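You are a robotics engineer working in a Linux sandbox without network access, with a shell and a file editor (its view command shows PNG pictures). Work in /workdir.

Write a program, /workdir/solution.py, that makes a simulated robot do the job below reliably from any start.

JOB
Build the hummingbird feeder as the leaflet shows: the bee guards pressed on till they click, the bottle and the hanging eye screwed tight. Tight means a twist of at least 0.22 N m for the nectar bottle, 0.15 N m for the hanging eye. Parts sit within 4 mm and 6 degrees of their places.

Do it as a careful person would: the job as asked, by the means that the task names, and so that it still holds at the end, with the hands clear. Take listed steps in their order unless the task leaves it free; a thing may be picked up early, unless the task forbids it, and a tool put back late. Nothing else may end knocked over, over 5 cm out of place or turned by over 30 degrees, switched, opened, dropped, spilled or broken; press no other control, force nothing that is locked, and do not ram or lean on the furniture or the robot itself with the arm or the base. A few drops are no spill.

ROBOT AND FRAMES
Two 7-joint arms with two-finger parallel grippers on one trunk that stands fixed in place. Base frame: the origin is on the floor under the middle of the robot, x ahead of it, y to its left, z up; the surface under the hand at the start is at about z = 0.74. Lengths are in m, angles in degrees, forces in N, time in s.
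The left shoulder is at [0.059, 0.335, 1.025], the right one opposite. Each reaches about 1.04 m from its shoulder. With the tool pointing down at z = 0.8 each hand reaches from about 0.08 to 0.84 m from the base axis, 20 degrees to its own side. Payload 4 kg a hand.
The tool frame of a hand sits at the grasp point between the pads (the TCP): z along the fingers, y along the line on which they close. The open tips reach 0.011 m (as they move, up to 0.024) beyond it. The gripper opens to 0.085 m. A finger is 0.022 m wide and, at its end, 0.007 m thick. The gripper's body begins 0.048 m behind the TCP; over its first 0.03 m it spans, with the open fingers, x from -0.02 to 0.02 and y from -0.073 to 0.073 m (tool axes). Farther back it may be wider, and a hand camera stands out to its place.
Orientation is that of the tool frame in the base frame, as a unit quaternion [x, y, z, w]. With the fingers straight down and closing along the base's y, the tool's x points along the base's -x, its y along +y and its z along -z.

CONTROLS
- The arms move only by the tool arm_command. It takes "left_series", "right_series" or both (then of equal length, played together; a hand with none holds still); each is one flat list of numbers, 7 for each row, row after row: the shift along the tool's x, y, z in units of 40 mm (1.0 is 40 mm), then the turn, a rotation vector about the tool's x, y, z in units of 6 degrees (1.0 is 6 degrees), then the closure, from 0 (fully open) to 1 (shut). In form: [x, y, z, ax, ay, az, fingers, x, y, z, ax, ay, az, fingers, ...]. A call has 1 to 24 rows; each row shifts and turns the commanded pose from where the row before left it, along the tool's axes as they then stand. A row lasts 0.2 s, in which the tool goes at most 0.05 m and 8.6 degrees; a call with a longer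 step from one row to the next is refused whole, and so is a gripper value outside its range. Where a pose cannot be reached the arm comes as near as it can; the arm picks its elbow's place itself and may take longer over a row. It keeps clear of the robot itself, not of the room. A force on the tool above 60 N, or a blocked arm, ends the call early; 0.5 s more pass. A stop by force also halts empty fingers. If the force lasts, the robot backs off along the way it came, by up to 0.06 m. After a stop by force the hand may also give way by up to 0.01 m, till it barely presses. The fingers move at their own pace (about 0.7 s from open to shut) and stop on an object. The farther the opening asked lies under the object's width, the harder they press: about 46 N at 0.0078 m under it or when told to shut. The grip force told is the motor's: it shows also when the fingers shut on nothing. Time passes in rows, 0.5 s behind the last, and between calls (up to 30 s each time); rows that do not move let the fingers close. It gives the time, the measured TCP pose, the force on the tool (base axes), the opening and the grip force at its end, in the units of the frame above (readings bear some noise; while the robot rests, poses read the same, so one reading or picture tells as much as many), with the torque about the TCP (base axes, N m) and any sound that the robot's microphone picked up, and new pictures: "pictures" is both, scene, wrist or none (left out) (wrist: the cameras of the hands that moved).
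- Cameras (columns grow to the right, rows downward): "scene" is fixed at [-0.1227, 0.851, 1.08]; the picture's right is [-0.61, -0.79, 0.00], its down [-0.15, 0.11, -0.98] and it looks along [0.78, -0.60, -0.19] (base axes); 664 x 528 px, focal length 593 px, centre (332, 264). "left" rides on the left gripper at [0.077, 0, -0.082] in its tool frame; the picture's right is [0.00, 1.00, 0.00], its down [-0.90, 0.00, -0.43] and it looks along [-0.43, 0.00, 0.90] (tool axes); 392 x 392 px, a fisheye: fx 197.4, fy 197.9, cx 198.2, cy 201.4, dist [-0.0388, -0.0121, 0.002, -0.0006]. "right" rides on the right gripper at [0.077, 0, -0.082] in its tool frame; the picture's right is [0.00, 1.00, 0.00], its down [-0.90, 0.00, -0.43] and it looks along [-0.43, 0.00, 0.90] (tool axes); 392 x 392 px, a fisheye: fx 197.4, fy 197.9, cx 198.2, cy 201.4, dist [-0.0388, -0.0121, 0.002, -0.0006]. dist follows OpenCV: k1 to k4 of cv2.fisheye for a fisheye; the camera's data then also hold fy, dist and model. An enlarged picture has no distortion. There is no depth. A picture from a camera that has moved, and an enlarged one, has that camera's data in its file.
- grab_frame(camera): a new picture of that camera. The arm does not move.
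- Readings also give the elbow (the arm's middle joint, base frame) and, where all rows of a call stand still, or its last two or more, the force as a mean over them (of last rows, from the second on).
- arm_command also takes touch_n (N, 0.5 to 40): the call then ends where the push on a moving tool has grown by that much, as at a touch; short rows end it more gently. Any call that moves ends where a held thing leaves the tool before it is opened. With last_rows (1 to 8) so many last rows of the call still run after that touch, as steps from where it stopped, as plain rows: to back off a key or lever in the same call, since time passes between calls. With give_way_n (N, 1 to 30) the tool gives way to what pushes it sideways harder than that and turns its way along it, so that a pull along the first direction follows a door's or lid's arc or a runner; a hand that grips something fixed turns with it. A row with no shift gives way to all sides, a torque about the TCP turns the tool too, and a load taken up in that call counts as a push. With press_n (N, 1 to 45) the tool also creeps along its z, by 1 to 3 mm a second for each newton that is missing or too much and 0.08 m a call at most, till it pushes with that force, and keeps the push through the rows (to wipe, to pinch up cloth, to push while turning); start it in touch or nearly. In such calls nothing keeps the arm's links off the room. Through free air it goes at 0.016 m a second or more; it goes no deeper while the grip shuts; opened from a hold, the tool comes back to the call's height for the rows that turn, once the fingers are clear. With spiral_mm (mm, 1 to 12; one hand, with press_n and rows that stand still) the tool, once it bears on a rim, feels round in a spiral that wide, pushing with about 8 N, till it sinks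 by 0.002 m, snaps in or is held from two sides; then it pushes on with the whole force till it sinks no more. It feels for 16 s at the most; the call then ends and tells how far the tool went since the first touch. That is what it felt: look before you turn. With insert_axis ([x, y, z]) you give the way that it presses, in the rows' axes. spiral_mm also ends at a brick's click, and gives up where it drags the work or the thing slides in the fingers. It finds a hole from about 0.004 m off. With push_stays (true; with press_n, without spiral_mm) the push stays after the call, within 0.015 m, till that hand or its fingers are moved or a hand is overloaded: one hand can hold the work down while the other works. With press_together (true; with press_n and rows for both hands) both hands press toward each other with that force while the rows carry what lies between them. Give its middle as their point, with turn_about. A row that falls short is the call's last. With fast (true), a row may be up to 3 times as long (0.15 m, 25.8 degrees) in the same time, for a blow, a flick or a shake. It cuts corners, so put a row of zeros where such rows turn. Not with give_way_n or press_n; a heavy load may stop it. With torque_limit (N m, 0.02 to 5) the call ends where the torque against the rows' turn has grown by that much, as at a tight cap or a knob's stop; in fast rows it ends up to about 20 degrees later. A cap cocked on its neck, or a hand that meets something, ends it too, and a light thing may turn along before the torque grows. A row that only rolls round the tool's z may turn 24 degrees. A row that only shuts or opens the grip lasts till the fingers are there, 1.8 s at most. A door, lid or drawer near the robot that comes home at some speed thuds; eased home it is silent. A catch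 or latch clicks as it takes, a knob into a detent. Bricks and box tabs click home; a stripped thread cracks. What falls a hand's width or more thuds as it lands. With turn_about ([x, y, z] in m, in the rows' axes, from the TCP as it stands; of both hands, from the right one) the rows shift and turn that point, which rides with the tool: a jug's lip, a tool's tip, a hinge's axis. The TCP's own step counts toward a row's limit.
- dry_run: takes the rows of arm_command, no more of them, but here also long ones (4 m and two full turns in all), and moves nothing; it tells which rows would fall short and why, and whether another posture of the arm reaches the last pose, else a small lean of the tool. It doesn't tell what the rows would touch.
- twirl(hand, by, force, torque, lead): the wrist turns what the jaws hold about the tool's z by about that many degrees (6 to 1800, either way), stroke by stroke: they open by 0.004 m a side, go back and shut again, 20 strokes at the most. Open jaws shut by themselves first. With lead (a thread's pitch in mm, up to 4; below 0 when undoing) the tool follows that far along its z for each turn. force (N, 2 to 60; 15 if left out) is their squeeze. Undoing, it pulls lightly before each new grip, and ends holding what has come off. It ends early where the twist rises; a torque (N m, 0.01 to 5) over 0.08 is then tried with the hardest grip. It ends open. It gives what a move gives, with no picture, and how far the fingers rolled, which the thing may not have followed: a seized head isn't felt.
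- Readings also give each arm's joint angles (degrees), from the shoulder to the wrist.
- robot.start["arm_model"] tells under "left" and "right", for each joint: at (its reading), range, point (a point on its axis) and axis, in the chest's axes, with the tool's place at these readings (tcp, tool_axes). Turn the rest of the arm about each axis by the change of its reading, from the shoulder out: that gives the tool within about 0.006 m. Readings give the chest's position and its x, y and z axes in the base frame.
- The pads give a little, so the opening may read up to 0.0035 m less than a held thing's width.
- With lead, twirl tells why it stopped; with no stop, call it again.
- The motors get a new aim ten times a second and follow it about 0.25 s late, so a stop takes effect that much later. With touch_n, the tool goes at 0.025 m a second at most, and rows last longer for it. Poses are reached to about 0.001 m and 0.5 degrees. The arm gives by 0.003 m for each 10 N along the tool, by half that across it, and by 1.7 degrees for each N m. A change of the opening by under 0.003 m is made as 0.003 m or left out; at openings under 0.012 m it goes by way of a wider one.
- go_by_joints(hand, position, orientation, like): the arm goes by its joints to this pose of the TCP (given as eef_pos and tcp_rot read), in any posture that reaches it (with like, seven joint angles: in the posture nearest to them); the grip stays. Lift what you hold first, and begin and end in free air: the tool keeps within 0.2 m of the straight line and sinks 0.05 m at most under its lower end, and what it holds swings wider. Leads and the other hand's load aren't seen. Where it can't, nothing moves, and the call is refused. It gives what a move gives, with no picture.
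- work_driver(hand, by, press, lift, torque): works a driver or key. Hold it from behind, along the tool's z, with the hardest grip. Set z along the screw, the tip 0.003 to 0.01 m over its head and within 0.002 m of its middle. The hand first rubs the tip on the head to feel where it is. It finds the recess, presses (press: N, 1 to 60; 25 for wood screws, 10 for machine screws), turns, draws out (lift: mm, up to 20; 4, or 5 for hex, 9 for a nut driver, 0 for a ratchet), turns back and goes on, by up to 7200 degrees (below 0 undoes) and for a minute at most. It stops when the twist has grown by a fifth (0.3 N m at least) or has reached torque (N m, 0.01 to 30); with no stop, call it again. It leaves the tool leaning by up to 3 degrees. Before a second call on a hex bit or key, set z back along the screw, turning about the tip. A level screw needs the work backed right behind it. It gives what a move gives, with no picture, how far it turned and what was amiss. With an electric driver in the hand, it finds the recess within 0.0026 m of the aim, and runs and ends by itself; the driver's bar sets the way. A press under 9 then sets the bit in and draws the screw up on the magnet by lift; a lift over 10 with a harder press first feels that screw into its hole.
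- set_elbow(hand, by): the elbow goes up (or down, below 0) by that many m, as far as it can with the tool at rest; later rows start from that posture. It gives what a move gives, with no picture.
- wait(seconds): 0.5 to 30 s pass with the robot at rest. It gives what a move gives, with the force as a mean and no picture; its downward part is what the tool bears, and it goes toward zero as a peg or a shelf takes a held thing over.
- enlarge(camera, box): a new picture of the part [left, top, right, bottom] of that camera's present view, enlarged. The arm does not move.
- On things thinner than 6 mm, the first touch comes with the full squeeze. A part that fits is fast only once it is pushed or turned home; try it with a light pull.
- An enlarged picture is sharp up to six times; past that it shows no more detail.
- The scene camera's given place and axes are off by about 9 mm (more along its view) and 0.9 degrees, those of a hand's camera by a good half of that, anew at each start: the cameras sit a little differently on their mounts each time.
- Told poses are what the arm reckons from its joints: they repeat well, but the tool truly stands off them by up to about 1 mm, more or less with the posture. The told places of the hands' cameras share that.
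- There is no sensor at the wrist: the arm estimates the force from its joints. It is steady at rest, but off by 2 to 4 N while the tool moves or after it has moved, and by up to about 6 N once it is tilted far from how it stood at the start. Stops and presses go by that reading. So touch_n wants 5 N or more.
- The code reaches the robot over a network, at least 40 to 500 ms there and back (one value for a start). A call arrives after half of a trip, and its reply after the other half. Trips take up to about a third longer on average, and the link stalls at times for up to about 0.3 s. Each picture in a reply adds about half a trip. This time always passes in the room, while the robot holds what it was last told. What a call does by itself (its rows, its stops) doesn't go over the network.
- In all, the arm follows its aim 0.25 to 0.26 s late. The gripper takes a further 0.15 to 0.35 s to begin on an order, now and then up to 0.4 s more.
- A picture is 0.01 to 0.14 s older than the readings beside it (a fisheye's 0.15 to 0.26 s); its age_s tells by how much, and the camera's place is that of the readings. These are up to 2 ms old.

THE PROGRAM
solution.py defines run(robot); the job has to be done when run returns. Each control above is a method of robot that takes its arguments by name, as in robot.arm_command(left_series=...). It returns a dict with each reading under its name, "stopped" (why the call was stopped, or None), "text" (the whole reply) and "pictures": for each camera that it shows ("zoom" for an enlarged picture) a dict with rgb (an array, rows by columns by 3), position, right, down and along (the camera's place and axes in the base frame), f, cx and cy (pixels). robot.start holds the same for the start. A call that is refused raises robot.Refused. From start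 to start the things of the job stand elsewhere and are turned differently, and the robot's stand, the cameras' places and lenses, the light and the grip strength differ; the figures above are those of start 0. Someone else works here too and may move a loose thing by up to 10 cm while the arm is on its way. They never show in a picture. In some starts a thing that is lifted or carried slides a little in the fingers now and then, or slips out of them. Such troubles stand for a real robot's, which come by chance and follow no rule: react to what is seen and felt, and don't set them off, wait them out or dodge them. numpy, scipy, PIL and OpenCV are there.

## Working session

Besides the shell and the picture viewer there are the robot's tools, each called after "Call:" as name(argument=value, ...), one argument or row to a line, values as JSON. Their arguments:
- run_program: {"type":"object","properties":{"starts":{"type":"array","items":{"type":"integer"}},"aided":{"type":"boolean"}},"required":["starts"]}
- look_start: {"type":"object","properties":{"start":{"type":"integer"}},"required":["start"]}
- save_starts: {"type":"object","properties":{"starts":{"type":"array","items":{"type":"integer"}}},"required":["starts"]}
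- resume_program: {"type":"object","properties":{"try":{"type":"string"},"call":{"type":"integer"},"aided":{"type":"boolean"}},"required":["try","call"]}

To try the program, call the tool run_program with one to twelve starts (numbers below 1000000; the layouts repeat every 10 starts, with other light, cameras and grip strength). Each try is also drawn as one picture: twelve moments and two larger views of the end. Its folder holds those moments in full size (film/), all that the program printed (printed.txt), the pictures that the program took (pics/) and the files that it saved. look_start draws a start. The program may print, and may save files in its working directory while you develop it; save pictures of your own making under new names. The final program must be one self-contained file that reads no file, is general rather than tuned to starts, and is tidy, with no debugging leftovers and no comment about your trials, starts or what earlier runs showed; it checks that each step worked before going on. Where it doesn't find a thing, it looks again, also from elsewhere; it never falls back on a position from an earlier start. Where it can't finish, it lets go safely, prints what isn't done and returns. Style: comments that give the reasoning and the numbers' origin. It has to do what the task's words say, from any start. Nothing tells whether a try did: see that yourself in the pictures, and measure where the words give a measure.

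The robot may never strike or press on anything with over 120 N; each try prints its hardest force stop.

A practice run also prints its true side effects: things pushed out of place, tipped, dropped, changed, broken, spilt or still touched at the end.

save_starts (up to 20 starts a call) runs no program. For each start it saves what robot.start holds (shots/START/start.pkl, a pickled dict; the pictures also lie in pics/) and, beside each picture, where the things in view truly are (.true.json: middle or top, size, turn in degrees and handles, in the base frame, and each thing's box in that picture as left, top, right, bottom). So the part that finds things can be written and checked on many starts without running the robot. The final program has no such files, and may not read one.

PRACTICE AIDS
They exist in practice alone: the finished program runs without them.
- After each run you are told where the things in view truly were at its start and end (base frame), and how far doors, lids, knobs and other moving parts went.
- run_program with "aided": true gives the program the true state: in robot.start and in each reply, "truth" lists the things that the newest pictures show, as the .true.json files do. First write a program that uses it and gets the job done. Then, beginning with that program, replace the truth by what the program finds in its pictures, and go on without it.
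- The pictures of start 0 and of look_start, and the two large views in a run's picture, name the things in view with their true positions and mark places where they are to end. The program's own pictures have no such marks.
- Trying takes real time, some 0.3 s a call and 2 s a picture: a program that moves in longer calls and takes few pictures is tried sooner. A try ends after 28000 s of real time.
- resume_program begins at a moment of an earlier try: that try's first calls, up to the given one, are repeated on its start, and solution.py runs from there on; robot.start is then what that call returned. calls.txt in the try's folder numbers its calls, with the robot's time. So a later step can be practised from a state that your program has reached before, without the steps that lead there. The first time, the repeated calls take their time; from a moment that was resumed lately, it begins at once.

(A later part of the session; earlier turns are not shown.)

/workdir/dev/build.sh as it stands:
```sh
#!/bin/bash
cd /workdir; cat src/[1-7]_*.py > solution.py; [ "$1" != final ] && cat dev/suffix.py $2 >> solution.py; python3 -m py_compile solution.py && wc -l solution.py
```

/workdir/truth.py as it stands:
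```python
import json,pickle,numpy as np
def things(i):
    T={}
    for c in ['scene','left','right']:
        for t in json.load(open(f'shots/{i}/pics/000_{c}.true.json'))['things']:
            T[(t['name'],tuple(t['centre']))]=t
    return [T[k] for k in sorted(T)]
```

```bash
cd /workdir; export OMP_NUM_THREADS=1 OPENBLAS_NUM_THREADS=1; S=$(ls -d runs/011_start* | sed 's/.*start//' | tr '\n' ' '); timeout 500 python3 dev/t_det.py $S 2>&1 | tail -30 | cut -c1-220; dev/build.sh
```

```text
40 11 ['right'] 0.2 0.9 bot8/90,-1 flo4/-0 flo4/-1 flo4/-1 flo4/0 flo5/0 gua3 gua4 gua4 gua5 moa5
41 16 ['left', 'right'] 0.4 3.6 bas3/1 bot6/90,0 eye4/105,1 flo2/0 flo2/0 flo3/0 flo4/0 flo5/-1 gas2 gua2 gua3 gua3 gua3 gua5 moa2 rin4/0
42 17 ['left', 'right'] 0.4 3.9 bas2/-0 bot0/90,0 eye2/105,1 flo1/-0 flo2/-0 flo2/1 flo4/-0 flo4/-3 flo46/-22 gas1 gua0 gua0 gua2 gua3 gua4 moa3 rin2/-0
43 16 ['left', 'right'] 0.4 3.2 bas3/-0 bot5/90,1 eye2/105,1 flo1/1 flo2/1 flo2/2 flo3/1 flo5/1 gas1 gua1 gua2 gua3 gua3 gua3 moa6 rin2/0
44 16 ['left', 'right'] 0.5 3.7 bas2/-0 bot1/90,0 eye6/105,3 flo1/1 flo3/-0 flo3/1 flo4/1 flo5/0 gas1 gua1 gua2 gua2 gua3 gua5 moa4 rin3/0
45 16 ['left', 'right'] 0.4 6.0 bas1/0 bot2/90,-0 eye4/105,-4 flo1/-0 flo1/-2 flo1/1 flo2/1 flo2/2 gas1 gua1 gua2 gua2 gua2 gua2 moa2 rin2/0
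46 16 ['left', 'right'] 0.5 5.4 bas1/-0 bot1/90,-0 eye4/105,1 flo3/-1 flo3/-1 flo3/0 flo3/0 flo4/-0 gas1 gua2 gua2 gua3 gua3 gua3 moa3 rin3/0
47 16 ['left', 'right'] 0.5 4.7 bas1/0 bot1/90,0 eye2/105,2 flo1/1 flo2/-0 flo2/1 flo4/-0 flo4/2 gas1 gua1 gua1 gua2 gua3 gua3 moa2 rin3/-0
48 13 ['right'] 0.2 1.1 bas3/-4 bot3/90,1 eye0/105,0 flo1/-1 flo1/-2 flo2/-1 flo2/0 gua0 gua1 gua1 gua1 gua1 moa1
49 13 ['right'] 0.1 1.1 bas4/27 bot3/90,0 eye3/105,1 flo1/1 flo2/-0 flo2/-1 flo2/2 gua1 gua3 gua3 gua3 gua5/90,-115 moa4
2009 solution.py
```

```bash
cd /workdir; cp solution.py bak/sol_013.py; rm -rf bak/src_013; cp -r src bak/src_013; df -h /workdir | tail -1; du -sh runs
```

```text
/dev/vda        252G  2.7G   79G   4% /
1.1G	runs
```

Call:
run_program(
  starts=[58,59,60,61,62,63,64,65,66,67,68,69],
  aided=true,
)

```text
start 58: the program ran to its end; ended at 1006 s after 623 calls; force stops 0; side effects: none; picture: runs/013_start58/film.png
truly, at the start (base frame, m): feeder base middle [0.714, 0.18, 0.767], turned -113.0 degrees; perch ring middle [0.716, 0.415, 0.747], turned -4.0 degrees; gasket middle [0.554, 0.389, 0.743], turned 96.0 degrees; feeder flower middle [0.762, -0.166, 0.747], turned 100.0 degrees; feeder flower middle [0.568, 0.052, 0.747], turned 164.0 degrees; feeder flower middle [0.541, 0.12, 0.747], turned 1.0 degrees; feeder flower middle [0.875, -0.25, 0.747], turned -42.0 degrees; feeder flower middle [0.653, -0.414, 0.747], turned -107.0 degrees; ant moat middle [0.583, -0.166, 0.75], turned 41.0 degrees; bee guard middle [0.717, -0.246, 0.747], turned -147.0 degrees; bee guard middle [0.637, -0.262, 0.747], turned 65.0 degrees; bee guard middle [0.814, -0.325, 0.747], turned 173.0 degrees; bee guard middle [0.505, -0.211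, 0.747], turned 68.0 degrees; bee guard middle [0.559, -0.297, 0.747], turned 92.0 degrees; nectar bottle middle [0.751, -0.004, 0.769], turned -42.0 degrees; hanging eye middle [0.689, -0.167, 0.748], turned -79.0 degrees
truly, at the end (base frame, m): feeder base middle [0.697, 0.18, 0.767], turned -177.0 degrees; perch ring middle [0.697, 0.181, 0.755], turned -104.0 degrees; feeder flower middle [0.672, 0.141, 0.777], turned -32.0 degrees; feeder flower middle [0.726, 0.145, 0.777], turned -177.0 degrees; feeder flower middle [0.693, 0.226, 0.777], turned -105.0 degrees; feeder flower middle [0.739, 0.197, 0.777], turned -106.0 degrees; feeder flower middle [0.651, 0.192, 0.777], turned -104.0 degrees; ant moat middle [0.697, 0.181, 0.901], turned 34.0 degrees; bee guard middle [0.652, 0.192, 0.792], turned 165.0 degrees; bee guard middle [0.694, 0.226, 0.792], turned 29.0 degrees; bee guard middle [0.672, 0.141, 0.792], turned 44.0 degrees; bee guard middle [0.726, 0.145, 0.792], turned 48.0 degrees; bee guard middle [0.739, 0.197, 0.792], turned 87.0 degrees; nectar bottle middle [0.697, 0.18, 0.848], turned -17.0 degrees; hanging eye middle [0.697, 0.18, 0.933], turned -93.0 degrees
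bee guard: the fingers missed the bee guard
The feeder is built.

start 59: the program ran to its end; ended at 766 s after 595 calls; force stops 0; side effects: none; picture: runs/013_start59/film.png
truly, at the start (base frame, m): feeder base middle [0.69, 0.2, 0.767], turned -90.0 degrees; perch ring middle [0.743, 0.448, 0.747], turned 51.0 degrees; gasket middle [0.53, 0.447, 0.743], turned -104.0 degrees; feeder flower middle [0.522, 0.115, 0.747], turned -104.0 degrees; feeder flower middle [0.57, -0.306, 0.747], turned 89.0 degrees; feeder flower middle [0.848, -0.001, 0.747], turned -114.0 degrees; feeder flower middle [0.693, -0.205, 0.747], turned -10.0 degrees; feeder flower middle [0.566, -0.074, 0.747], turned 84.0 degrees; ant moat middle [0.528, 0.202, 0.75], turned 23.0 degrees; bee guard middle [0.663, -0.094, 0.747], turned 50.0 degrees; bee guard middle [0.826, 0.151, 0.747], turned -96.0 degrees; bee guard middle [0.589, 0.047, 0.747], turned 92.0 degrees; bee guard middle [0.566, 0.087, 0.747], turned -174.0 degrees; bee guard middle [0.576, 0.002, 0.747], turned -103.0 degrees; nectar bottle middle [0.726, 0.041, 0.769], turned 20.0 degrees; hanging eye middle [0.506, -0.038, 0.748], turned 137.0 degrees
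truly, at the end (base frame, m): feeder base middle [0.701, 0.189, 0.767], turned -157.0 degrees; perch ring middle [0.699, 0.19, 0.755], turned -12.0 degrees; gasket middle [0.7, 0.189, 0.773], turned 79.0 degrees; feeder flower middle [0.69, 0.144, 0.777], turned -155.0 degrees; feeder flower middle [0.74, 0.166, 0.777], turned 131.0 degrees; feeder flower middle [0.655, 0.185, 0.777], turned -85.0 degrees; feeder flower middle [0.735, 0.22, 0.777], turned -85.0 degrees; feeder flower middle [0.682, 0.231, 0.777], turned 60.0 degrees; ant moat middle [0.701, 0.19, 0.901], turned -36.0 degrees; bee guard middle [0.69, 0.144, 0.792], turned -52.0 degrees; bee guard middle [0.655, 0.185, 0.792], turned 175.0 degrees; bee guard middle [0.74, 0.166, 0.792], turned 35.0 degrees; bee guard middle [0.683, 0.232, 0.792], turned 113.0 degrees; bee guard middle [0.735, 0.22, 0.792], turned -157.0 degrees; nectar bottle middle [0.701, 0.189, 0.848], turned -19.0 degrees; hanging eye middle [0.701, 0.189, 0.933], turned 69.0 degrees
The feeder is built.

start 60: the program ran to its end; ended at 549 s after 676 calls; force stops 0; side effects: none; picture: runs/013_start60/film.png
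truly, at the start (base frame, m): feeder base middle [0.72, 0.257, 0.767], turned 91.0 degrees; perch ring middle [0.74, 0.492, 0.747], turned -136.0 degrees; gasket middle [0.534, 0.274, 0.743], turned 100.0 degrees; feeder flower middle [0.585, 0.01, 0.747], turned 26.0 degrees; feeder flower middle [0.715, -0.046, 0.747], turned 58.0 degrees; feeder flower middle [0.66, -0.252, 0.747], turned 138.0 degrees; feeder flower middle [0.551, -0.096, 0.747], turned 89.0 degrees; feeder flower middle [0.691, -0.178, 0.747], turned -15.0 degrees; ant moat middle [0.706, 0.077, 0.75], turned -106.0 degrees; bee guard middle [0.521, -0.144, 0.747], turned -50.0 degrees; bee guard middle [0.51, 0.224, 0.747], turned 60.0 degrees; bee guard middle [0.817, -0.051, 0.747], turned 140.0 degrees; bee guard middle [0.763, -0.11, 0.747], turned 180.0 degrees; bee guard middle [0.497, 0.055, 0.747], turned -147.0 degrees; nectar bottle middle [0.58, 0.196, 0.769], turned -86.0 degrees; hanging eye middle [0.636, -0.054, 0.748], turned -54.0 degrees
truly, at the end (base frame, m): feeder base middle [0.72, 0.257, 0.767], turned 91.0 degrees; perch ring middle [0.74, 0.492, 0.747], turned -136.0 degrees; gasket middle [0.534, 0.274, 0.743], turned 100.0 degrees; feeder flower middle [0.585, 0.01, 0.747], turned 26.0 degrees; feeder flower middle [0.715, -0.046, 0.747], turned 58.0 degrees; feeder flower middle [0.66, -0.252, 0.747], turned 138.0 degrees; feeder flower middle [0.551, -0.096, 0.747], turned 89.0 degrees; feeder flower middle [0.691, -0.178, 0.747], turned -15.0 degrees; ant moat middle [0.706, 0.077, 0.75], turned -106.0 degrees; bee guard middle [0.521, -0.144, 0.747], turned -50.0 degrees; bee guard middle [0.51, 0.224, 0.747], turned 60.0 degrees; bee guard middle [0.817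, -0.051, 0.747], turned 140.0 degrees; bee guard middle [0.763, -0.11, 0.747], turned 180.0 degrees; bee guard middle [0.497, 0.055, 0.747], turned -147.0 degrees; nectar bottle middle [0.595, 0.484, 0.812], turned -82.0 degrees; hanging eye middle [0.636, -0.054, 0.748], turned -54.0 degrees
perch ring: no perch ring is to be seen
perch ring: no perch ring is to be seen
perch ring: no perch ring is to be seen
perch ring: no perch ring is to be seen
perch ring: no perch ring is to be seen
perch ring: no perch ring is to be seen
perch ring: no perch ring is to be seen
perch ring: no perch ring is to be seen
perch ring: no perch ring is to be seen
Not done: perch ring, gasket, flower, bee guard, nectar bottle, ant moat, hanging eye

start 61: the program ran to its end; ended at 944 s after 758 calls; force stops 0; side effects: none; picture: runs/013_start61/film.png
truly, at the start (base frame, m): feeder base middle [0.626, 0.237, 0.767], turned -2.0 degrees; perch ring middle [0.687, 0.497, 0.747], turned 41.0 degrees; gasket middle [0.59, 0.118, 0.743], turned -75.0 degrees; feeder flower middle [0.703, 0.107, 0.747], turned -171.0 degrees; feeder flower middle [0.547, -0.004, 0.747], turned -20.0 degrees; feeder flower middle [0.615, -0.274, 0.747], turned 170.0 degrees; feeder flower middle [0.709, -0.27, 0.747], turned -161.0 degrees; feeder flower middle [0.563, -0.123, 0.747], turned 166.0 degrees; ant moat middle [0.703, -0.202, 0.75], turned -178.0 degrees; bee guard middle [0.641, -0.226, 0.747], turned -74.0 degrees; bee guard middle [0.723, -0.077, 0.747], turned 175.0 degrees; bee guard middle [0.813, 0.177, 0.747], turned -59.0 degrees; bee guard middle [0.716, -0.139, 0.747], turned 88.0 degrees; bee guard middle [0.761, -0.083, 0.747], turned -113.0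 degrees; nectar bottle middle [0.843, 0.014, 0.769], turned -118.0 degrees; hanging eye middle [0.611, 0.003, 0.748], turned 84.0 degrees
truly, at the end (base frame, m): feeder base middle [0.638, 0.24, 0.767], turned -99.0 degrees; perch ring middle [0.638, 0.238, 0.755], turned -98.0 degrees; gasket middle [0.638, 0.24, 0.773], turned 173.0 degrees; feeder flower middle [0.617, 0.199, 0.777], turned 117.0 degrees; feeder flower middle [0.678, 0.261, 0.777], turned -171.0 degrees; feeder flower middle [0.592, 0.246, 0.777], turned -171.0 degrees; feeder flower middle [0.67, 0.208, 0.777], turned 46.0 degrees; feeder flower middle [0.63, 0.285, 0.777], turned 117.0 degrees; ant moat middle [0.638, 0.241, 0.901], turned 138.0 degrees; bee guard middle [0.592, 0.247, 0.792], turned -132.0 degrees; bee guard middle [0.67, 0.207, 0.792], turned 58.0 degrees; bee guard middle [0.617, 0.199, 0.792], turned -175.0 degrees; bee guard middle [0.63, 0.285, 0.792], turned 1.0 degrees; bee guard middle [0.679, 0.261, 0.792], turned 130.0 degrees; nectar bottle middle [0.638, 0.24, 0.848], turned -28.0 degrees; hanging eye middle [0.638, 0.24, 0.933], turned 174.0 degrees
feeder base: the left camera could not be checked
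hanging eye: the moat has wandered off its axis
The feeder is built.

start 62: the program ran to its end; ended at 1094 s after 931 calls; force stops 0; side effects: hf bottle on the floor; picture: runs/013_start62/film.png
truly, at the start (base frame, m): feeder base middle [0.749, 0.257, 0.767], turned 78.0 degrees; perch ring middle [0.663, 0.594, 0.747], turned -72.0 degrees; gasket middle [0.531, 0.283, 0.743], turned 111.0 degrees; feeder flower middle [0.618, -0.018, 0.747], turned -31.0 degrees; feeder flower middle [0.668, 0.135, 0.747], turned -19.0 degrees; feeder flower middle [0.54, -0.031, 0.747], turned -40.0 degrees; feeder flower middle [0.892, 0.005, 0.747], turned -42.0 degrees; feeder flower middle [0.672, -0.077, 0.747], turned 163.0 degrees; ant moat middle [0.73, -0.224, 0.75], turned -21.0 degrees; bee guard middle [0.503, 0.147, 0.747], turned 48.0 degrees; bee guard middle [0.541, 0.144, 0.747], turned -100.0 degrees; bee guard middle [0.726, -0.067, 0.747], turned -117.0 degrees; bee guard middle [0.792, 0.054, 0.747], turned 92.0 degrees; bee guard middle [0.583, -0.212, 0.747], turned -7.0 degrees; nectar bottle middle [0.607, 0.267, 0.769], turned -86.0 degrees; hanging eye middle [0.637, -0.259, 0.748], turned 25.0 degrees
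truly, at the end (base frame, m): feeder base middle [0.7, 0.265, 0.767], turned 77.0 degrees; perch ring middle [0.699, 0.265, 0.755], turned -66.0 degrees; gasket middle [0.701, 0.265, 0.773], turned -176.0 degrees; feeder flower middle [0.724, 0.304, 0.777], turned 77.0 degrees; feeder flower middle [0.67, 0.3, 0.777], turned 5.0 degrees; feeder flower middle [0.745, 0.254, 0.777], turned -67.0 degrees; feeder flower middle [0.704, 0.22, 0.777], turned -139.0 degrees; feeder flower middle [0.658, 0.247, 0.777], turned -139.0 degrees; ant moat middle [0.73, -0.224, 0.75], turned -21.0 degrees; bee guard middle [0.704, 0.219, 0.792], turned 35.0 degrees; bee guard middle [0.745, 0.254, 0.792], turned -114.0 degrees; bee guard middle [0.724, 0.304, 0.792], turned -129.0 degrees; bee guard middle [0.67, 0.3, 0.792], turned 79.0 degrees; bee guard middle [0.658, 0.247, 0.792], turned 27.0 degrees; nectar bottle middle [0.474, 0.402, 0.029], turned -99.0 degrees; hanging eye middle [0.637, -0.259, 0.748], turned 25.0 degrees
nectar bottle: stopped in row 5 (left hand): the held thing left the tool; the commanded pose is now the measured one
nectar bottle: no nectar bottle is to be seen
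nectar bottle: no nectar bottle is to be seen
nectar bottle: no nectar bottle is to be seen
nectar bottle: no nectar bottle is to be seen
nectar bottle: no nectar bottle is to be seen
nectar bottle: no nectar bottle is to be seen
nectar bottle: no nectar bottle is to be seen
nectar bottle: no nectar bottle is to be seen
Not done: nectar bottle, ant moat, hanging eye

start 63: the program ran to its end; ended at 1279 s after 791 calls; force stops 0; side effects: none; picture: runs/013_start63/film.png
truly, at the start (base frame, m): feeder base middle [0.748, 0.214, 0.767], turned 87.0 degrees; perch ring middle [0.608, 0.479, 0.747], turned 81.0 degrees; gasket middle [0.595, 0.206, 0.743], turned 160.0 degrees; feeder flower middle [0.562, 0.268, 0.747], turned -116.0 degrees; feeder flower middle [0.739, -0.105, 0.747], turned 84.0 degrees; feeder flower middle [0.635, 0.1, 0.747], turned 102.0 degrees; feeder flower middle [0.518, -0.289, 0.747], turned -133.0 degrees; feeder flower middle [0.795, -0.204, 0.747], turned -172.0 degrees; ant moat middle [0.562, 0.09, 0.75], turned -48.0 degrees; bee guard middle [0.476, 0.326, 0.747], turned -58.0 degrees; bee guard middle [0.529, -0.105, 0.747], turned 63.0 degrees; bee guard middle [0.729, -0.156, 0.747], turned 90.0 degrees; bee guard middle [0.604, -0.186, 0.747], turned 173.0 degrees; bee guard middle [0.6, -0.254, 0.747], turned 95.0 degrees; nectar bottle middle [0.769, 0.032, 0.769], turned 71.0 degrees; hanging eye middle [0.672, -0.126, 0.748], turned 82.0 degrees
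truly, at the end (base frame, m): feeder base middle [0.692, 0.226, 0.767], turned 88.0 degrees; perch ring middle [0.69, 0.226, 0.755], turned -57.0 degrees; gasket middle [0.687, 0.205, 0.784], turned 161.0 degrees; feeder flower middle [0.562, 0.268, 0.747], turned -116.0 degrees; feeder flower middle [0.739, -0.105, 0.747], turned 84.0 degrees; feeder flower middle [0.655, 0.393, 0.747], turned -68.0 degrees; feeder flower middle [0.518, -0.289, 0.747], turned -133.0 degrees; feeder flower middle [0.795, -0.204, 0.747], turned -172.0 degrees; ant moat middle [0.596, 0.005, 0.75], turned -169.0 degrees; bee guard middle [0.476, 0.326, 0.747], turned -58.0 degrees; bee guard middle [0.529, -0.105, 0.747], turned 63.0 degrees; bee guard middle [0.729, -0.156, 0.747], turned 90.0 degrees; bee guard middle [0.604, -0.186, 0.747], turned 173.0 degrees; bee guard middle [0.6, -0.254, 0.747], turned 95.0 degrees; nectar bottle middle [0.594, 0.483, 0.812], turned -122.0 degrees; hanging eye middle [0.672, -0.126, 0.748], turned 82.0 degrees
gasket: it does not sit right
gasket: the gasket is not where it was seen
gasket: it cannot be brought to the feeder
gasket: it cannot be brought to the feeder
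gasket: it cannot be brought to the feeder
gasket: it cannot be brought to the feeder
gasket: it cannot be brought to the feeder
gasket: it cannot be brought to the feeder
gasket: it cannot be brought to the feeder
Not done: gasket, flower, bee guard, nectar bottle, ant moat, hanging eye

start 64: the program ran to its end; ended at 990 s after 675 calls; force stops 0; side effects: none; picture: runs/013_start64/film.png
truly, at the start (base frame, m): feeder base middle [0.756, 0.242, 0.767], turned 43.0 degrees; perch ring middle [0.704, 0.549, 0.747], turned -25.0 degrees; gasket middle [0.503, 0.443, 0.743], turned 20.0 degrees; feeder flower middle [0.518, -0.116, 0.747], turned -110.0 degrees; feeder flower middle [0.534, 0.248, 0.747], turned -134.0 degrees; feeder flower middle [0.746, 0.084, 0.747], turned -112.0 degrees; feeder flower middle [0.609, 0.059, 0.747], turned 142.0 degrees; feeder flower middle [0.689, 0.01, 0.747], turned 64.0 degrees; ant moat middle [0.652, -0.075, 0.75], turned -63.0 degrees; bee guard middle [0.595, 0.227, 0.747], turned 137.0 degrees; bee guard middle [0.688, 0.078, 0.747], turned 162.0 degrees; bee guard middle [0.719, -0.068, 0.747], turned 5.0 degrees; bee guard middle [0.865, -0.049, 0.747], turned -87.0 degrees; bee guard middle [0.787, -0.055, 0.747], turned 29.0 degrees; nectar bottle middle [0.484, 0.154, 0.769], turned 6.0 degrees; hanging eye middle [0.545, 0.025, 0.748], turned 69.0 degrees
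truly, at the end (base frame, m): feeder base middle [0.686, 0.243, 0.767], turned -38.0 degrees; perch ring middle [0.686, 0.244, 0.755], turned -111.0 degrees; gasket middle [0.687, 0.244, 0.773], turned 3.0 degrees; feeder flower middle [0.643, 0.259, 0.777], turned -109.0 degrees; feeder flower middle [0.73, 0.256, 0.777], turned 105.0 degrees; feeder flower middle [0.712, 0.205, 0.777], turned -110.0 degrees; feeder flower middle [0.658, 0.207, 0.777], turned 32.0 degrees; feeder flower middle [0.688, 0.29, 0.777], turned -39.0 degrees; ant moat middle [0.687, 0.243, 0.901], turned -121.0 degrees; bee guard middle [0.712, 0.205, 0.792], turned 110.0 degrees; bee guard middle [0.731, 0.256, 0.792], turned 121.0 degrees; bee guard middle [0.688, 0.289, 0.792], turned -52.0 degrees; bee guard middle [0.658, 0.207, 0.792], turned -146.0 degrees; bee guard middle [0.643, 0.259, 0.792], turned -23.0 degrees; nectar bottle middle [0.686, 0.243, 0.848], turned -147.0 degrees; hanging eye middle [0.686, 0.243, 0.933], turned 65.0 degrees
perch ring: the perch ring is not where it was seen
hanging eye: the moat has wandered off its axis
The feeder is built.

start 65: the program ran to its end; ended at 810 s after 614 calls; force stops 0; side effects: none; picture: runs/013_start65/film.png
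truly, at the start (base frame, m): feeder base middle [0.686, 0.282, 0.767], turned -66.0 degrees; perch ring middle [0.702, 0.535, 0.747], turned -28.0 degrees; gasket middle [0.533, 0.35, 0.743], turned -172.0 degrees; feeder flower middle [0.537, 0.188, 0.747], turned -174.0 degrees; feeder flower middle [0.505, 0.281, 0.747], turned 6.0 degrees; feeder flower middle [0.57, -0.253, 0.747], turned -72.0 degrees; feeder flower middle [0.684, -0.283, 0.747], turned -26.0 degrees; feeder flower middle [0.574, 0.073, 0.747], turned -89.0 degrees; ant moat middle [0.543, -0.153, 0.75], turned 108.0 degrees; bee guard middle [0.798, 0.122, 0.747], turned 131.0 degrees; bee guard middle [0.601, -0.093, 0.747], turned 39.0 degrees; bee guard middle [0.674, -0.014, 0.747], turned 41.0 degrees; bee guard middle [0.725, -0.126, 0.747], turned 147.0 degrees; bee guard middle [0.508, -0.299, 0.747], turned -51.0 degrees; nectar bottle middle [0.693, 0.093, 0.769], turned -33.0 degrees; hanging eye middle [0.831, -0.112, 0.748], turned 10.0 degrees
truly, at the end (base frame, m): feeder base middle [0.7, 0.278, 0.767], turned -130.0 degrees; perch ring middle [0.7, 0.279, 0.755], turned -57.0 degrees; gasket middle [0.7, 0.278, 0.773], turned 124.0 degrees; feeder flower middle [0.712, 0.234, 0.777], turned 87.0 degrees; feeder flower middle [0.661, 0.253, 0.777], turned -130.0 degrees; feeder flower middle [0.717, 0.321, 0.777], turned -129.0 degrees; feeder flower middle [0.746, 0.276, 0.777], turned -129.0 degrees; feeder flower middle [0.665, 0.308, 0.777], turned -130.0 degrees; ant moat middle [0.699, 0.278, 0.901], turned 106.0 degrees; bee guard middle [0.661, 0.254, 0.792], turned 109.0 degrees; bee guard middle [0.746, 0.275, 0.792], turned -37.0 degrees; bee guard middle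 [0.711, 0.234, 0.792], turned -34.0 degrees; bee guard middle [0.717, 0.321, 0.792], turned 117.0 degrees; bee guard middle [0.664, 0.307, 0.792], turned -52.0 degrees; nectar bottle middle [0.7, 0.278, 0.848], turned 24.0 degrees; hanging eye middle [0.7, 0.278, 0.933], turned 96.0 degrees
gasket: stopped in row 3 (left hand): the held thing left the tool; the commanded pose is now the measured one
hanging eye: stopped in row 6 (left hand): the held thing left the tool; the commanded pose is now the measured one
The feeder is built.

start 66: the program ran to its end; ended at 551 s after 678 calls; force stops 0; side effects: none; picture: runs/013_start66/film.png
truly, at the start (base frame, m): feeder base middle [0.671, 0.134, 0.767], turned 6.0 degrees; perch ring middle [0.701, 0.499, 0.747], turned 91.0 degrees; gasket middle [0.546, 0.281, 0.743], turned 102.0 degrees; feeder flower middle [0.532, -0.21, 0.747], turned 173.0 degrees; feeder flower middle [0.627, -0.385, 0.747], turned -6.0 degrees; feeder flower middle [0.769, -0.172, 0.747], turned -109.0 degrees; feeder flower middle [0.553, -0.312, 0.747], turned 106.0 degrees; feeder flower middle [0.933, -0.193, 0.747], turned -164.0 degrees; ant moat middle [0.537, 0.054, 0.75], turned -64.0 degrees; bee guard middle [0.705, -0.228, 0.747], turned -26.0 degrees; bee guard middle [0.561, -0.135, 0.747], turned -78.0 degrees; bee guard middle [0.693, 0.022, 0.747], turned -164.0 degrees; bee guard middle [0.657, -0.014, 0.747], turned -151.0 degrees; bee guard middle [0.658, -0.233, 0.747], turned 136.0 degrees; nectar bottle middle [0.528, -0.04, 0.769], turned -174.0 degrees; hanging eye middle [0.751, -0.073, 0.748], turned 42.0 degrees
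truly, at the end (base frame, m): feeder base middle [0.671, 0.134, 0.767], turned 6.0 degrees; perch ring middle [0.701, 0.499, 0.747], turned 91.0 degrees; gasket middle [0.546, 0.281, 0.743], turned 102.0 degrees; feeder flower middle [0.532, -0.21, 0.747], turned 173.0 degrees; feeder flower middle [0.627, -0.385, 0.747], turned -6.0 degrees; feeder flower middle [0.769, -0.172, 0.747], turned -109.0 degrees; feeder flower middle [0.553, -0.312, 0.747], turned 106.0 degrees; feeder flower middle [0.933, -0.193, 0.747], turned -164.0 degrees; ant moat middle [0.537, 0.054, 0.75], turned -64.0 degrees; bee guard middle [0.705, -0.228, 0.747], turned -26.0 degrees; bee guard middle [0.561, -0.135, 0.747], turned -78.0 degrees; bee guard middle [0.625, 0.334, 0.747], turned -164.0 degrees; bee guard middle [0.657, -0.014, 0.747], turned -151.0 degrees; bee guard middle [0.658, -0.233, 0.747], turned 136.0 degrees; nectar bottle middle [0.528, -0.04, 0.769], turned -174.0 degrees; hanging eye middle [0.751, -0.073, 0.748], turned 42.0 degrees
perch ring: no perch ring is to be seen
perch ring: no perch ring is to be seen
perch ring: no perch ring is to be seen
perch ring: no perch ring is to be seen
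perch ring: no perch ring is to be seen
perch ring: no perch ring is to be seen
perch ring: no perch ring is to be seen
perch ring: no perch ring is to be seen
perch ring: no perch ring is to be seen
Not done: perch ring, gasket, flower, bee guard, nectar bottle, ant moat, hanging eye

start 67: the program ran to its end; ended at 890 s after 661 calls; force stops 0; side effects: none; picture: runs/013_start67/film.png
truly, at the start (base frame, m): feeder base middle [0.749, 0.142, 0.767], turned 24.0 degrees; perch ring middle [0.686, 0.417, 0.747], turned -15.0 degrees; gasket middle [0.57, 0.147, 0.743], turned -119.0 degrees; feeder flower middle [0.602, 0.064, 0.747], turned 132.0 degrees; feeder flower middle [0.53, 0.071, 0.747], turned 110.0 degrees; feeder flower middle [0.823, -0.001, 0.747], turned -113.0 degrees; feeder flower middle [0.65, -0.276, 0.747], turned -7.0 degrees; feeder flower middle [0.591, -0.18, 0.747], turned -66.0 degrees; ant moat middle [0.659, -0.1, 0.75], turned 74.0 degrees; bee guard middle [0.595, 0.244, 0.747], turned -83.0 degrees; bee guard middle [0.581, -0.033, 0.747], turned 135.0 degrees; bee guard middle [0.546, -0.077, 0.747], turned -171.0 degrees; bee guard middle [0.72, -0.078, 0.747], turned 132.0 degrees; bee guard middle [0.656, -0.201, 0.747], turned -143.0 degrees; nectar bottle middle [0.764, -0.29, 0.769], turned 107.0 degrees; hanging eye middle [0.718, -0.001, 0.748], turned 26.0 degrees
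truly, at the end (base frame, m): feeder base middle [0.687, 0.154, 0.767], turned -37.0 degrees; perch ring middle [0.687, 0.154, 0.755], turned -108.0 degrees; gasket middle [0.688, 0.154, 0.773], turned 64.0 degrees; feeder flower middle [0.644, 0.168, 0.777], turned 180.0 degrees; feeder flower middle [0.715, 0.116, 0.777], turned 109.0 degrees; feeder flower middle [0.661, 0.117, 0.777], turned -108.0 degrees; feeder flower middle [0.731, 0.168, 0.777], turned -108.0 degrees; feeder flower middle [0.687, 0.2, 0.777], turned -107.0 degrees; ant moat middle [0.687, 0.154, 0.901], turned 19.0 degrees; bee guard middle [0.714, 0.116, 0.792], turned -138.0 degrees; bee guard middle [0.688, 0.2, 0.792], turned 164.0 degrees; bee guard middle [0.66, 0.117, 0.792], turned 92.0 degrees; bee guard middle [0.644, 0.169, 0.792], turned -161.0 degrees; nectar bottle middle [0.687, 0.154, 0.848], turned -159.0 degrees; hanging eye middle [0.687, 0.154, 0.933], turned -16.0 degrees
flower: the flower is not where it was seen
hanging eye: the fingers missed the hanging eye
hanging eye: the fingers missed the hanging eye
The feeder is built.

start 68: the program ran to its end; ended at 1297 s after 877 calls; force stops 0; side effects: none; picture: runs/013_start68/film.png
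truly, at the start (base frame, m): feeder base middle [0.714, 0.18, 0.767], turned -113.0 degrees; perch ring middle [0.716, 0.415, 0.747], turned -4.0 degrees; gasket middle [0.554, 0.389, 0.743], turned 96.0 degrees; feeder flower middle [0.762, -0.166, 0.747], turned 100.0 degrees; feeder flower middle [0.568, 0.052, 0.747], turned 164.0 degrees; feeder flower middle [0.541, 0.12, 0.747], turned 1.0 degrees; feeder flower middle [0.875, -0.25, 0.747], turned -42.0 degrees; feeder flower middle [0.653, -0.414, 0.747], turned -107.0 degrees; ant moat middle [0.583, -0.166, 0.75], turned 41.0 degrees; bee guard middle [0.717, -0.246, 0.747], turned -147.0 degrees; bee guard middle [0.637, -0.262, 0.747], turned 65.0 degrees; bee guard middle [0.814, -0.325, 0.747], turned 173.0 degrees; bee guard middle [0.505, -0.211, 0.747], turned 68.0 degrees; bee guard middle [0.559, -0.297, 0.747], turned 92.0 degrees; nectar bottle middle [0.751, -0.004, 0.769], turned -42.0 degrees; hanging eye middle [0.689, -0.167, 0.748], turned -79.0 degrees
truly, at the end (base frame, m): feeder base middle [0.692, 0.19, 0.767], turned -114.0 degrees; perch ring middle [0.691, 0.189, 0.755], turned -42.0 degrees; gasket middle [0.691, 0.19, 0.773], turned 152.0 degrees; feeder flower middle [0.714, 0.151, 0.777], turned 31.0 degrees; feeder flower middle [0.65, 0.208, 0.777], turned 175.0 degrees; feeder flower middle [0.736, 0.199, 0.777], turned 30.0 degrees; feeder flower middle [0.661, 0.155, 0.777], turned 29.0 degrees; feeder flower middle [0.696, 0.235, 0.777], turned 101.0 degrees; ant moat middle [0.595, -0.023, 0.75], turned -88.0 degrees; bee guard middle [0.661, 0.156, 0.792], turned -135.0 degrees; bee guard middle [0.65, 0.208, 0.792], turned 107.0 degrees; bee guard middle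 [0.696, -0.189, 0.748], turned -95.0 degrees; bee guard middle [0.737, 0.2, 0.792], turned 111.0 degrees; bee guard middle [0.696, 0.236, 0.792], turned 151.0 degrees; nectar bottle middle [0.626, 0.456, 0.812], turned 121.0 degrees; hanging eye middle [0.689, -0.167, 0.748], turned -79.0 degrees
perch ring: its spokes are not in line with the posts
perch ring: the perch ring looks different each time
flower: the flower is not where it was seen
flower: stopped in row 8 (right hand): the held thing left the tool; the commanded pose is now the measured one
bee guard: stopped in row 8 (right hand): the held thing left the tool; the commanded pose is now the measured one
bee guard: it cannot be brought to the feeder
bee guard: it cannot be brought to the feeder
bee guard: it cannot be brought to the feeder
bee guard: it cannot be brought to the feeder
bee guard: the fingers missed the nectar bottle
bee guard: the fingers missed the nectar bottle
bee guard: the fingers missed the nectar bottle
bee guard: the fingers missed the nectar bottle
Not done: bee guard, nectar bottle, ant moat, hanging eye

start 69: the program ran to its end; ended at 887 s after 548 calls; force stops 0; side effects: none; picture: runs/013_start69/film.png
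truly, at the start (base frame, m): feeder base middle [0.69, 0.2, 0.767], turned -90.0 degrees; perch ring middle [0.743, 0.448, 0.747], turned 51.0 degrees; gasket middle [0.53, 0.447, 0.743], turned -104.0 degrees; feeder flower middle [0.522, 0.115, 0.747], turned -104.0 degrees; feeder flower middle [0.57, -0.306, 0.747], turned 89.0 degrees; feeder flower middle [0.848, -0.001, 0.747], turned -114.0 degrees; feeder flower middle [0.693, -0.205, 0.747], turned -10.0 degrees; feeder flower middle [0.566, -0.074, 0.747], turned 84.0 degrees; ant moat middle [0.528, 0.202, 0.75], turned 23.0 degrees; bee guard middle [0.663, -0.094, 0.747], turned 50.0 degrees; bee guard middle [0.826, 0.151, 0.747], turned -96.0 degrees; bee guard middle [0.589, 0.047, 0.747], turned 92.0 degrees; bee guard middle [0.566, 0.087, 0.747], turned -174.0 degrees; bee guard middle [0.576, 0.002, 0.747], turned -103.0 degrees; nectar bottle middle [0.726, 0.041, 0.769], turned 20.0 degrees; hanging eye middle [0.506, -0.038, 0.748], turned 137.0 degrees
truly, at the end (base frame, m): feeder base middle [0.707, 0.191, 0.767], turned -158.0 degrees; perch ring middle [0.706, 0.192, 0.755], turned -12.0 degrees; gasket middle [0.706, 0.191, 0.773], turned 76.0 degrees; feeder flower middle [0.69, 0.233, 0.777], turned -158.0 degrees; feeder flower middle [0.746, 0.167, 0.777], turned 130.0 degrees; feeder flower middle [0.66, 0.188, 0.777], turned -87.0 degrees; feeder flower middle [0.742, 0.221, 0.777], turned -86.0 degrees; feeder flower middle [0.695, 0.146, 0.777], turned -14.0 degrees; ant moat middle [0.706, 0.191, 0.901], turned -23.0 degrees; bee guard middle [0.695, 0.146, 0.792], turned -54.0 degrees; bee guard middle [0.661, 0.188, 0.792], turned 174.0 degrees; bee guard middle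 [0.746, 0.166, 0.792], turned -11.0 degrees; bee guard middle [0.69, 0.234, 0.792], turned 111.0 degrees; bee guard middle [0.742, 0.22, 0.792], turned -161.0 degrees; nectar bottle middle [0.707, 0.191, 0.848], turned -1.0 degrees; hanging eye middle [0.707, 0.191, 0.933], turned 140.0 degrees
The feeder is built.
```

```bash
cd /workdir; wc -l src/*; cat src/1_base.py src/2_shapes.py
```

```text
  114 src/1_base.py
  134 src/2_shapes.py
  298 src/3_vision.py
  258 src/4_room.py
  210 src/5_arm.py
  260 src/6_plan.py
  642 src/7_job.py
 1916 total
"""Builds the hummingbird feeder in the leaflet's order.

The hand cameras find each part by its colour and fit its outline to it. The
part in the fingers and the place it goes to are measured in the same picture,
and every step is checked by eye or by feel before the next one begins.
Lengths are in m and angles in degrees, unless marked as mm.
"""
from contextlib import suppress
from dataclasses import dataclass, field
from functools import cached_property, lru_cache
from itertools import product

import cv2
import numpy as np
from scipy.spatial.transform import Rotation

MM = 1e-3
UP = np.array([0.0, 0.0, 1.0])
FLAT = np.array([1.0, 1.0, 0.0])


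class Trouble(Exception):
    """A step did not go as planned; the job looks again and retries it."""


# ---------------------------------------------------------------- geometry

def spin(vector):
    """Rotation matrix of a rotation vector in degrees."""
    return cv2.Rodrigues(np.radians(np.asarray(vector, float)))[0]


def turn_of(R):
    """Rotation vector of a rotation matrix, in degrees."""
    return np.degrees(Rotation.from_matrix(R).as_rotvec())


def level(azimuth):
    """The level unit vector with that azimuth."""
    return np.array([np.cos(np.radians(azimuth)), np.sin(np.radians(azimuth)), 0.0])


def azimuth(vector):
    return np.degrees(np.arctan2(vector[1], vector[0]))


def nearest(angle, to, period=360):
    """The angle plus that multiple of the period which brings it nearest to another."""
    return to + (angle - to + period / 2) % period - period / 2


def aim(side, tilt=0):
    """Tool axes with the camera towards the azimuth side and the fingers tilted that way from straight down."""
    return spin(UP * side) @ spin((0, -tilt, 0)) @ np.diag([1.0, -1.0, -1.0])


def swing(start, end):
    """The smallest rotation that takes one direction into another, as a rotation vector."""
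    pivot = np.cross(start, end)
    sine = np.linalg.norm(pivot)
    return pivot * np.degrees(np.arctan2(sine, start @ end)) / max(sine, 1e-9)


def apart(a, b):
    """Distance as seen from above."""
    return float(np.hypot(a[0] - b[0], a[1] - b[1]))


def ramp(value, low, high):
    return np.clip((value - low) / (high - low), 0, 1)


@dataclass
class Pose:
    p: np.ndarray
    R: np.ndarray = field(default_factory=lambda: np.eye(3))

    def __matmul__(self, other):
        return Pose(self.p + self.R @ other.p, self.R @ other.R)

    def __add__(self, shift):
        return Pose(self.p + shift, self.R)

    def __call__(self, points):
        return np.asarray(points) @ self.R.T + self.p

    def inverse(self):
        return Pose(-self.R.T @ self.p, self.R.T)

    def nudged(self, step):
        """Shifted by step[:3] and turned about its own origin by step[3:6], both in base axes."""
        return Pose(self.p + step[:3], spin(step[3:6]) @ self.R)

    def turned(self, vector, about):
        """Turned by that rotation vector about a point, both in the base frame."""
        return Pose(about + spin(vector) @ (self.p - about), spin(vector) @ self.R)

    def near(self, other, distance, angle):
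        return np.linalg.norm(self.p - other.p) < distance and np.linalg.norm(turn_of(self.R.T @ other.R)) < angle

    @property
    def axis(self):
        return self.R[:, 2]

    @property
    def lean(self):
        """Angle between its z and the vertical."""
        return float(np.degrees(np.arccos(np.clip(self.R[2, 2], -1, 1))))

    @property
    def yaw(self):
        return azimuth(self.R[:, 0])


# ------------------------------------------------------------------ shapes
# Sizes in mm, measured on close pictures of the parts. A part's frame has its
# origin in the middle of its foot and z along its axis, as it sits on the feeder.

def lathe(profile, at=(0, 0), sides=24):
    """Corners of a convex turned solid; the profile holds (radius, height) pairs."""
    angles = np.arange(sides) * 2 * np.pi / sides
    return np.array([[at[0] + r * np.cos(a), at[1] + r * np.sin(a), z]
                     for r, z in profile for a in angles]) * MM


def hoop(section, sides=32):
    """A ring with that cross-section, cut into convex wedges."""
    rims = lathe(section, sides=sides).reshape(len(section), sides, 3)
    return [np.vstack([rims[:, k - 1], rims[:, k]]) for k in range(sides)]


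def box(xs, ys, zs):
    return np.array([[x, y, z] for x in xs for y in ys for z in zs]) * MM


def tube(radius, middle, height):
    """Cross-section of a round tube, for hoop()."""
    return [(middle + radius * np.cos(a), height + radius * np.sin(a)) for a in np.arange(12) * np.pi / 6]


def fives(radius):
    """Five places on a circle, the first one on the x axis."""
    return [radius * level(72 * k)[:2] for k in range(5)]


@dataclass(eq=False)
class Shape:
    solids: dict                                  # colour -> convex solids of that colour
    creases: list = field(default_factory=list)   # (x, y, z, radius): rims that show only by their shading
    period: float = 0                             # it looks the same after this turn; 0 if it is round

    @cached_property
    def pieces(self):
        return [solid for solids in self.solids.values() for solid in solids]

    @cached_property
    def corners(self):
        return np.vstack(self.pieces)

    @cached_property
    def middle(self):
        heights = self.corners[:, 2] if self.solids else np.array(self.creases)[:, 2] * MM
        return UP * (heights.min() + heights.max()) / 2

    @cached_property
    def radius(self):
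        return float(np.linalg.norm(self.corners - self.middle, axis=1).max())

    @property
    def turns(self):
        """The turns about its axis that a search has to try."""
        return np.arange(-0.5, 0.5, 1 / 12) * self.period if self.period else (0,)

    def resting(self, middle, floor, lean=0, yaw=0):
        """Its pose on a floor of that height, with its middle over that point and its axis leaning towards the yaw."""
        return self.lying_as(spin(UP * yaw) @ spin((0, lean, 0)), middle, floor)

    def lying_as(self, R, middle, floor):
        return Pose((middle - R @ self.middle) * FLAT + UP * (floor - (self.corners @ R[2]).min()), R)


def moved(solid, vector, at=(0, 0, 0)):
    return Pose(np.array(at) * MM, spin(vector))(solid)


TABLE = 0.74
DECK, DECK_RADIUS, POST_CIRCLE, RING_RADIUS = 0.030, 0.066, 0.046, 0.102

# What the parts go over, with heights counted from the table.
POST = Shape({}, [(0, 0, 54, 3.0), (0, 0, 52.7, 3.9)])
NECK = Shape({}, [(0, 0, 50, 11.6), (0, 0, 50, 8.8)])
STUD = Shape({'yellow': [lathe([(3, 171), (3, 180), (2.4, 181)], sides=16)]})
POSTS = Shape({}, [(*at, 54, 3.0) for at in fives(46)] + NECK.creases, 72)

BASE = Shape({'red': [lathe([(72, 0), (73.9, 4), (73.9, 8)], sides=64), lathe([(13, 30), (13, 50)]),
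                      lathe([(66, 8), (66, 26), (65, 29), (62, 30)], sides=64)]
              + [lathe([(4, 30), (4, 54)], at, 12) for at in fives(46)]},
             POSTS.creases, 72)
RING = Shape({'green': [lathe([(73, 0), (73, 13)], sides=48)]
              + hoop([(95.35, 7.3), (101.7, 7.3), (101.7, 11.3), (95.35, 11.3)], 40)
              + [moved(box((70, 97), (-4.3, 4.3), (7.4, 10.6)), UP * 72 * k) for k in range(5)]}, period=72)
GASKET = Shape({'black': hoop([(13.8, 0), (19.9, 0), (19.9, 6), (13.8, 6)])})
FLOWER = Shape({'white': [lathe([(9.6, 0), (9.6, 10)]), lathe([(15.4, 10.2), (12, 14)], sides=40)]
                + [lathe([(8.7, 11.15), (8.7, 14)], at) for at in fives(7.57)]}, [(0, 0, 14, 4.4)], 72)
DOME = lathe([(7.6, 0), (7.6, 10.3), (7.1, 12), (4.3, 14), (1.5, 15)])
GUARD = Shape({'yellow': [DOME], 'shade': [DOME]})   # its glossy rim loses its colour, but not its edge
CAP = Shape({'red': [lathe([(18, 115)], sides=32)]})   # all that shows clearly of a standing bottle
COLLAR = lathe([(21.2, 0), (21.2, 15)])
WALL = lathe([(12.7, 15.8), (29, 43.6), (29, 107.6), (27, 112), (20.5, 115)], sides=32)
BOTTLE = Shape({'red': [COLLAR], 'clear': [COLLAR, WALL * [28 / 29, 28 / 29, 1]], 'shade': [COLLAR, WALL],
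                'yellow': [lathe([(3, 115), (3, 145)], sides=12)]})
MOAT = Shape({'red': [lathe([(25, 0), (26.8, 20)], sides=40)]}, [(0, 0, 20, 23.65), (0, 0, 20, 7.95), (0, 0, 20, 3.6)])
NUT = lathe([(10.6, 0), (10.6, 9.3), (3, 14.6)])
EYE = Shape({'yellow': [NUT] + [moved(wedge, (0, 90, 0), (0, 0, 28)) for wedge in hoop(tube(2.6, 12.35, 0), 24)],
             'shade': [NUT]}, period=180)


def fingertip(opening):
    """How far the tips stand beyond the TCP; the fingers swing on links 57 mm long."""
    return np.sqrt(0.05715 ** 2 - (min(opening, 0.086) / 2 - 0.0049) ** 2) - 0.0326


def hand_boxes(opening):
    """The fingers, their links and the palm at that opening, as (x, y, z) ranges in mm in the tool's frame."""
    y, z = opening / 2 / MM, fingertip(opening) / MM
    finger = [((-11, 11), (y + 0.5, y + 7.5), (z - 38, z)),
              ((-13.5, 13.5), (y + 7, y + 14), (z - 40, z - 13)),
              ((-19.5, 19.5), (y + 2, y + 31), (-50, z - 38))]
    wide = 64 + y / 4.7
    return (finger + [(xs, (-ys[1], -ys[0]), zs) for xs, ys, zs in finger]
            + [((-20, 20), (-wide, wide), (-95, -48)), ((-37, 37), (-43, 43), (-145, -78))])


# Out of the camera's sight: the camera with its bracket, the plug opposite, and the wrist.
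WRIST_BOXES = [((55, 99), (-22, 22), (-110, -66)), ((-66, -30), (-25, 25), (-140, -85)),
               ((30, 87), (-45, 45), (-185, -110)), ((-48, 48), (-48, 48), (-340, -145))]


@lru_cache
def hand_points(opening_mm):
    """Points about 8 mm apart on the surface of the hand and wrist, in the tool's frame."""
    clouds = []
    for ranges in hand_boxes(opening_mm * MM) + WRIST_BOXES:
        grid = np.stack(np.meshgrid(*[np.linspace(a, b, 2 + int((b - a) / 9)) for a, b in ranges]), -1).reshape(-1, 3)
        clouds.append(grid[np.any((grid == grid.min(axis=0)) | (grid == grid.max(axis=0)), axis=1)])
    return np.vstack(clouds) * MM
```

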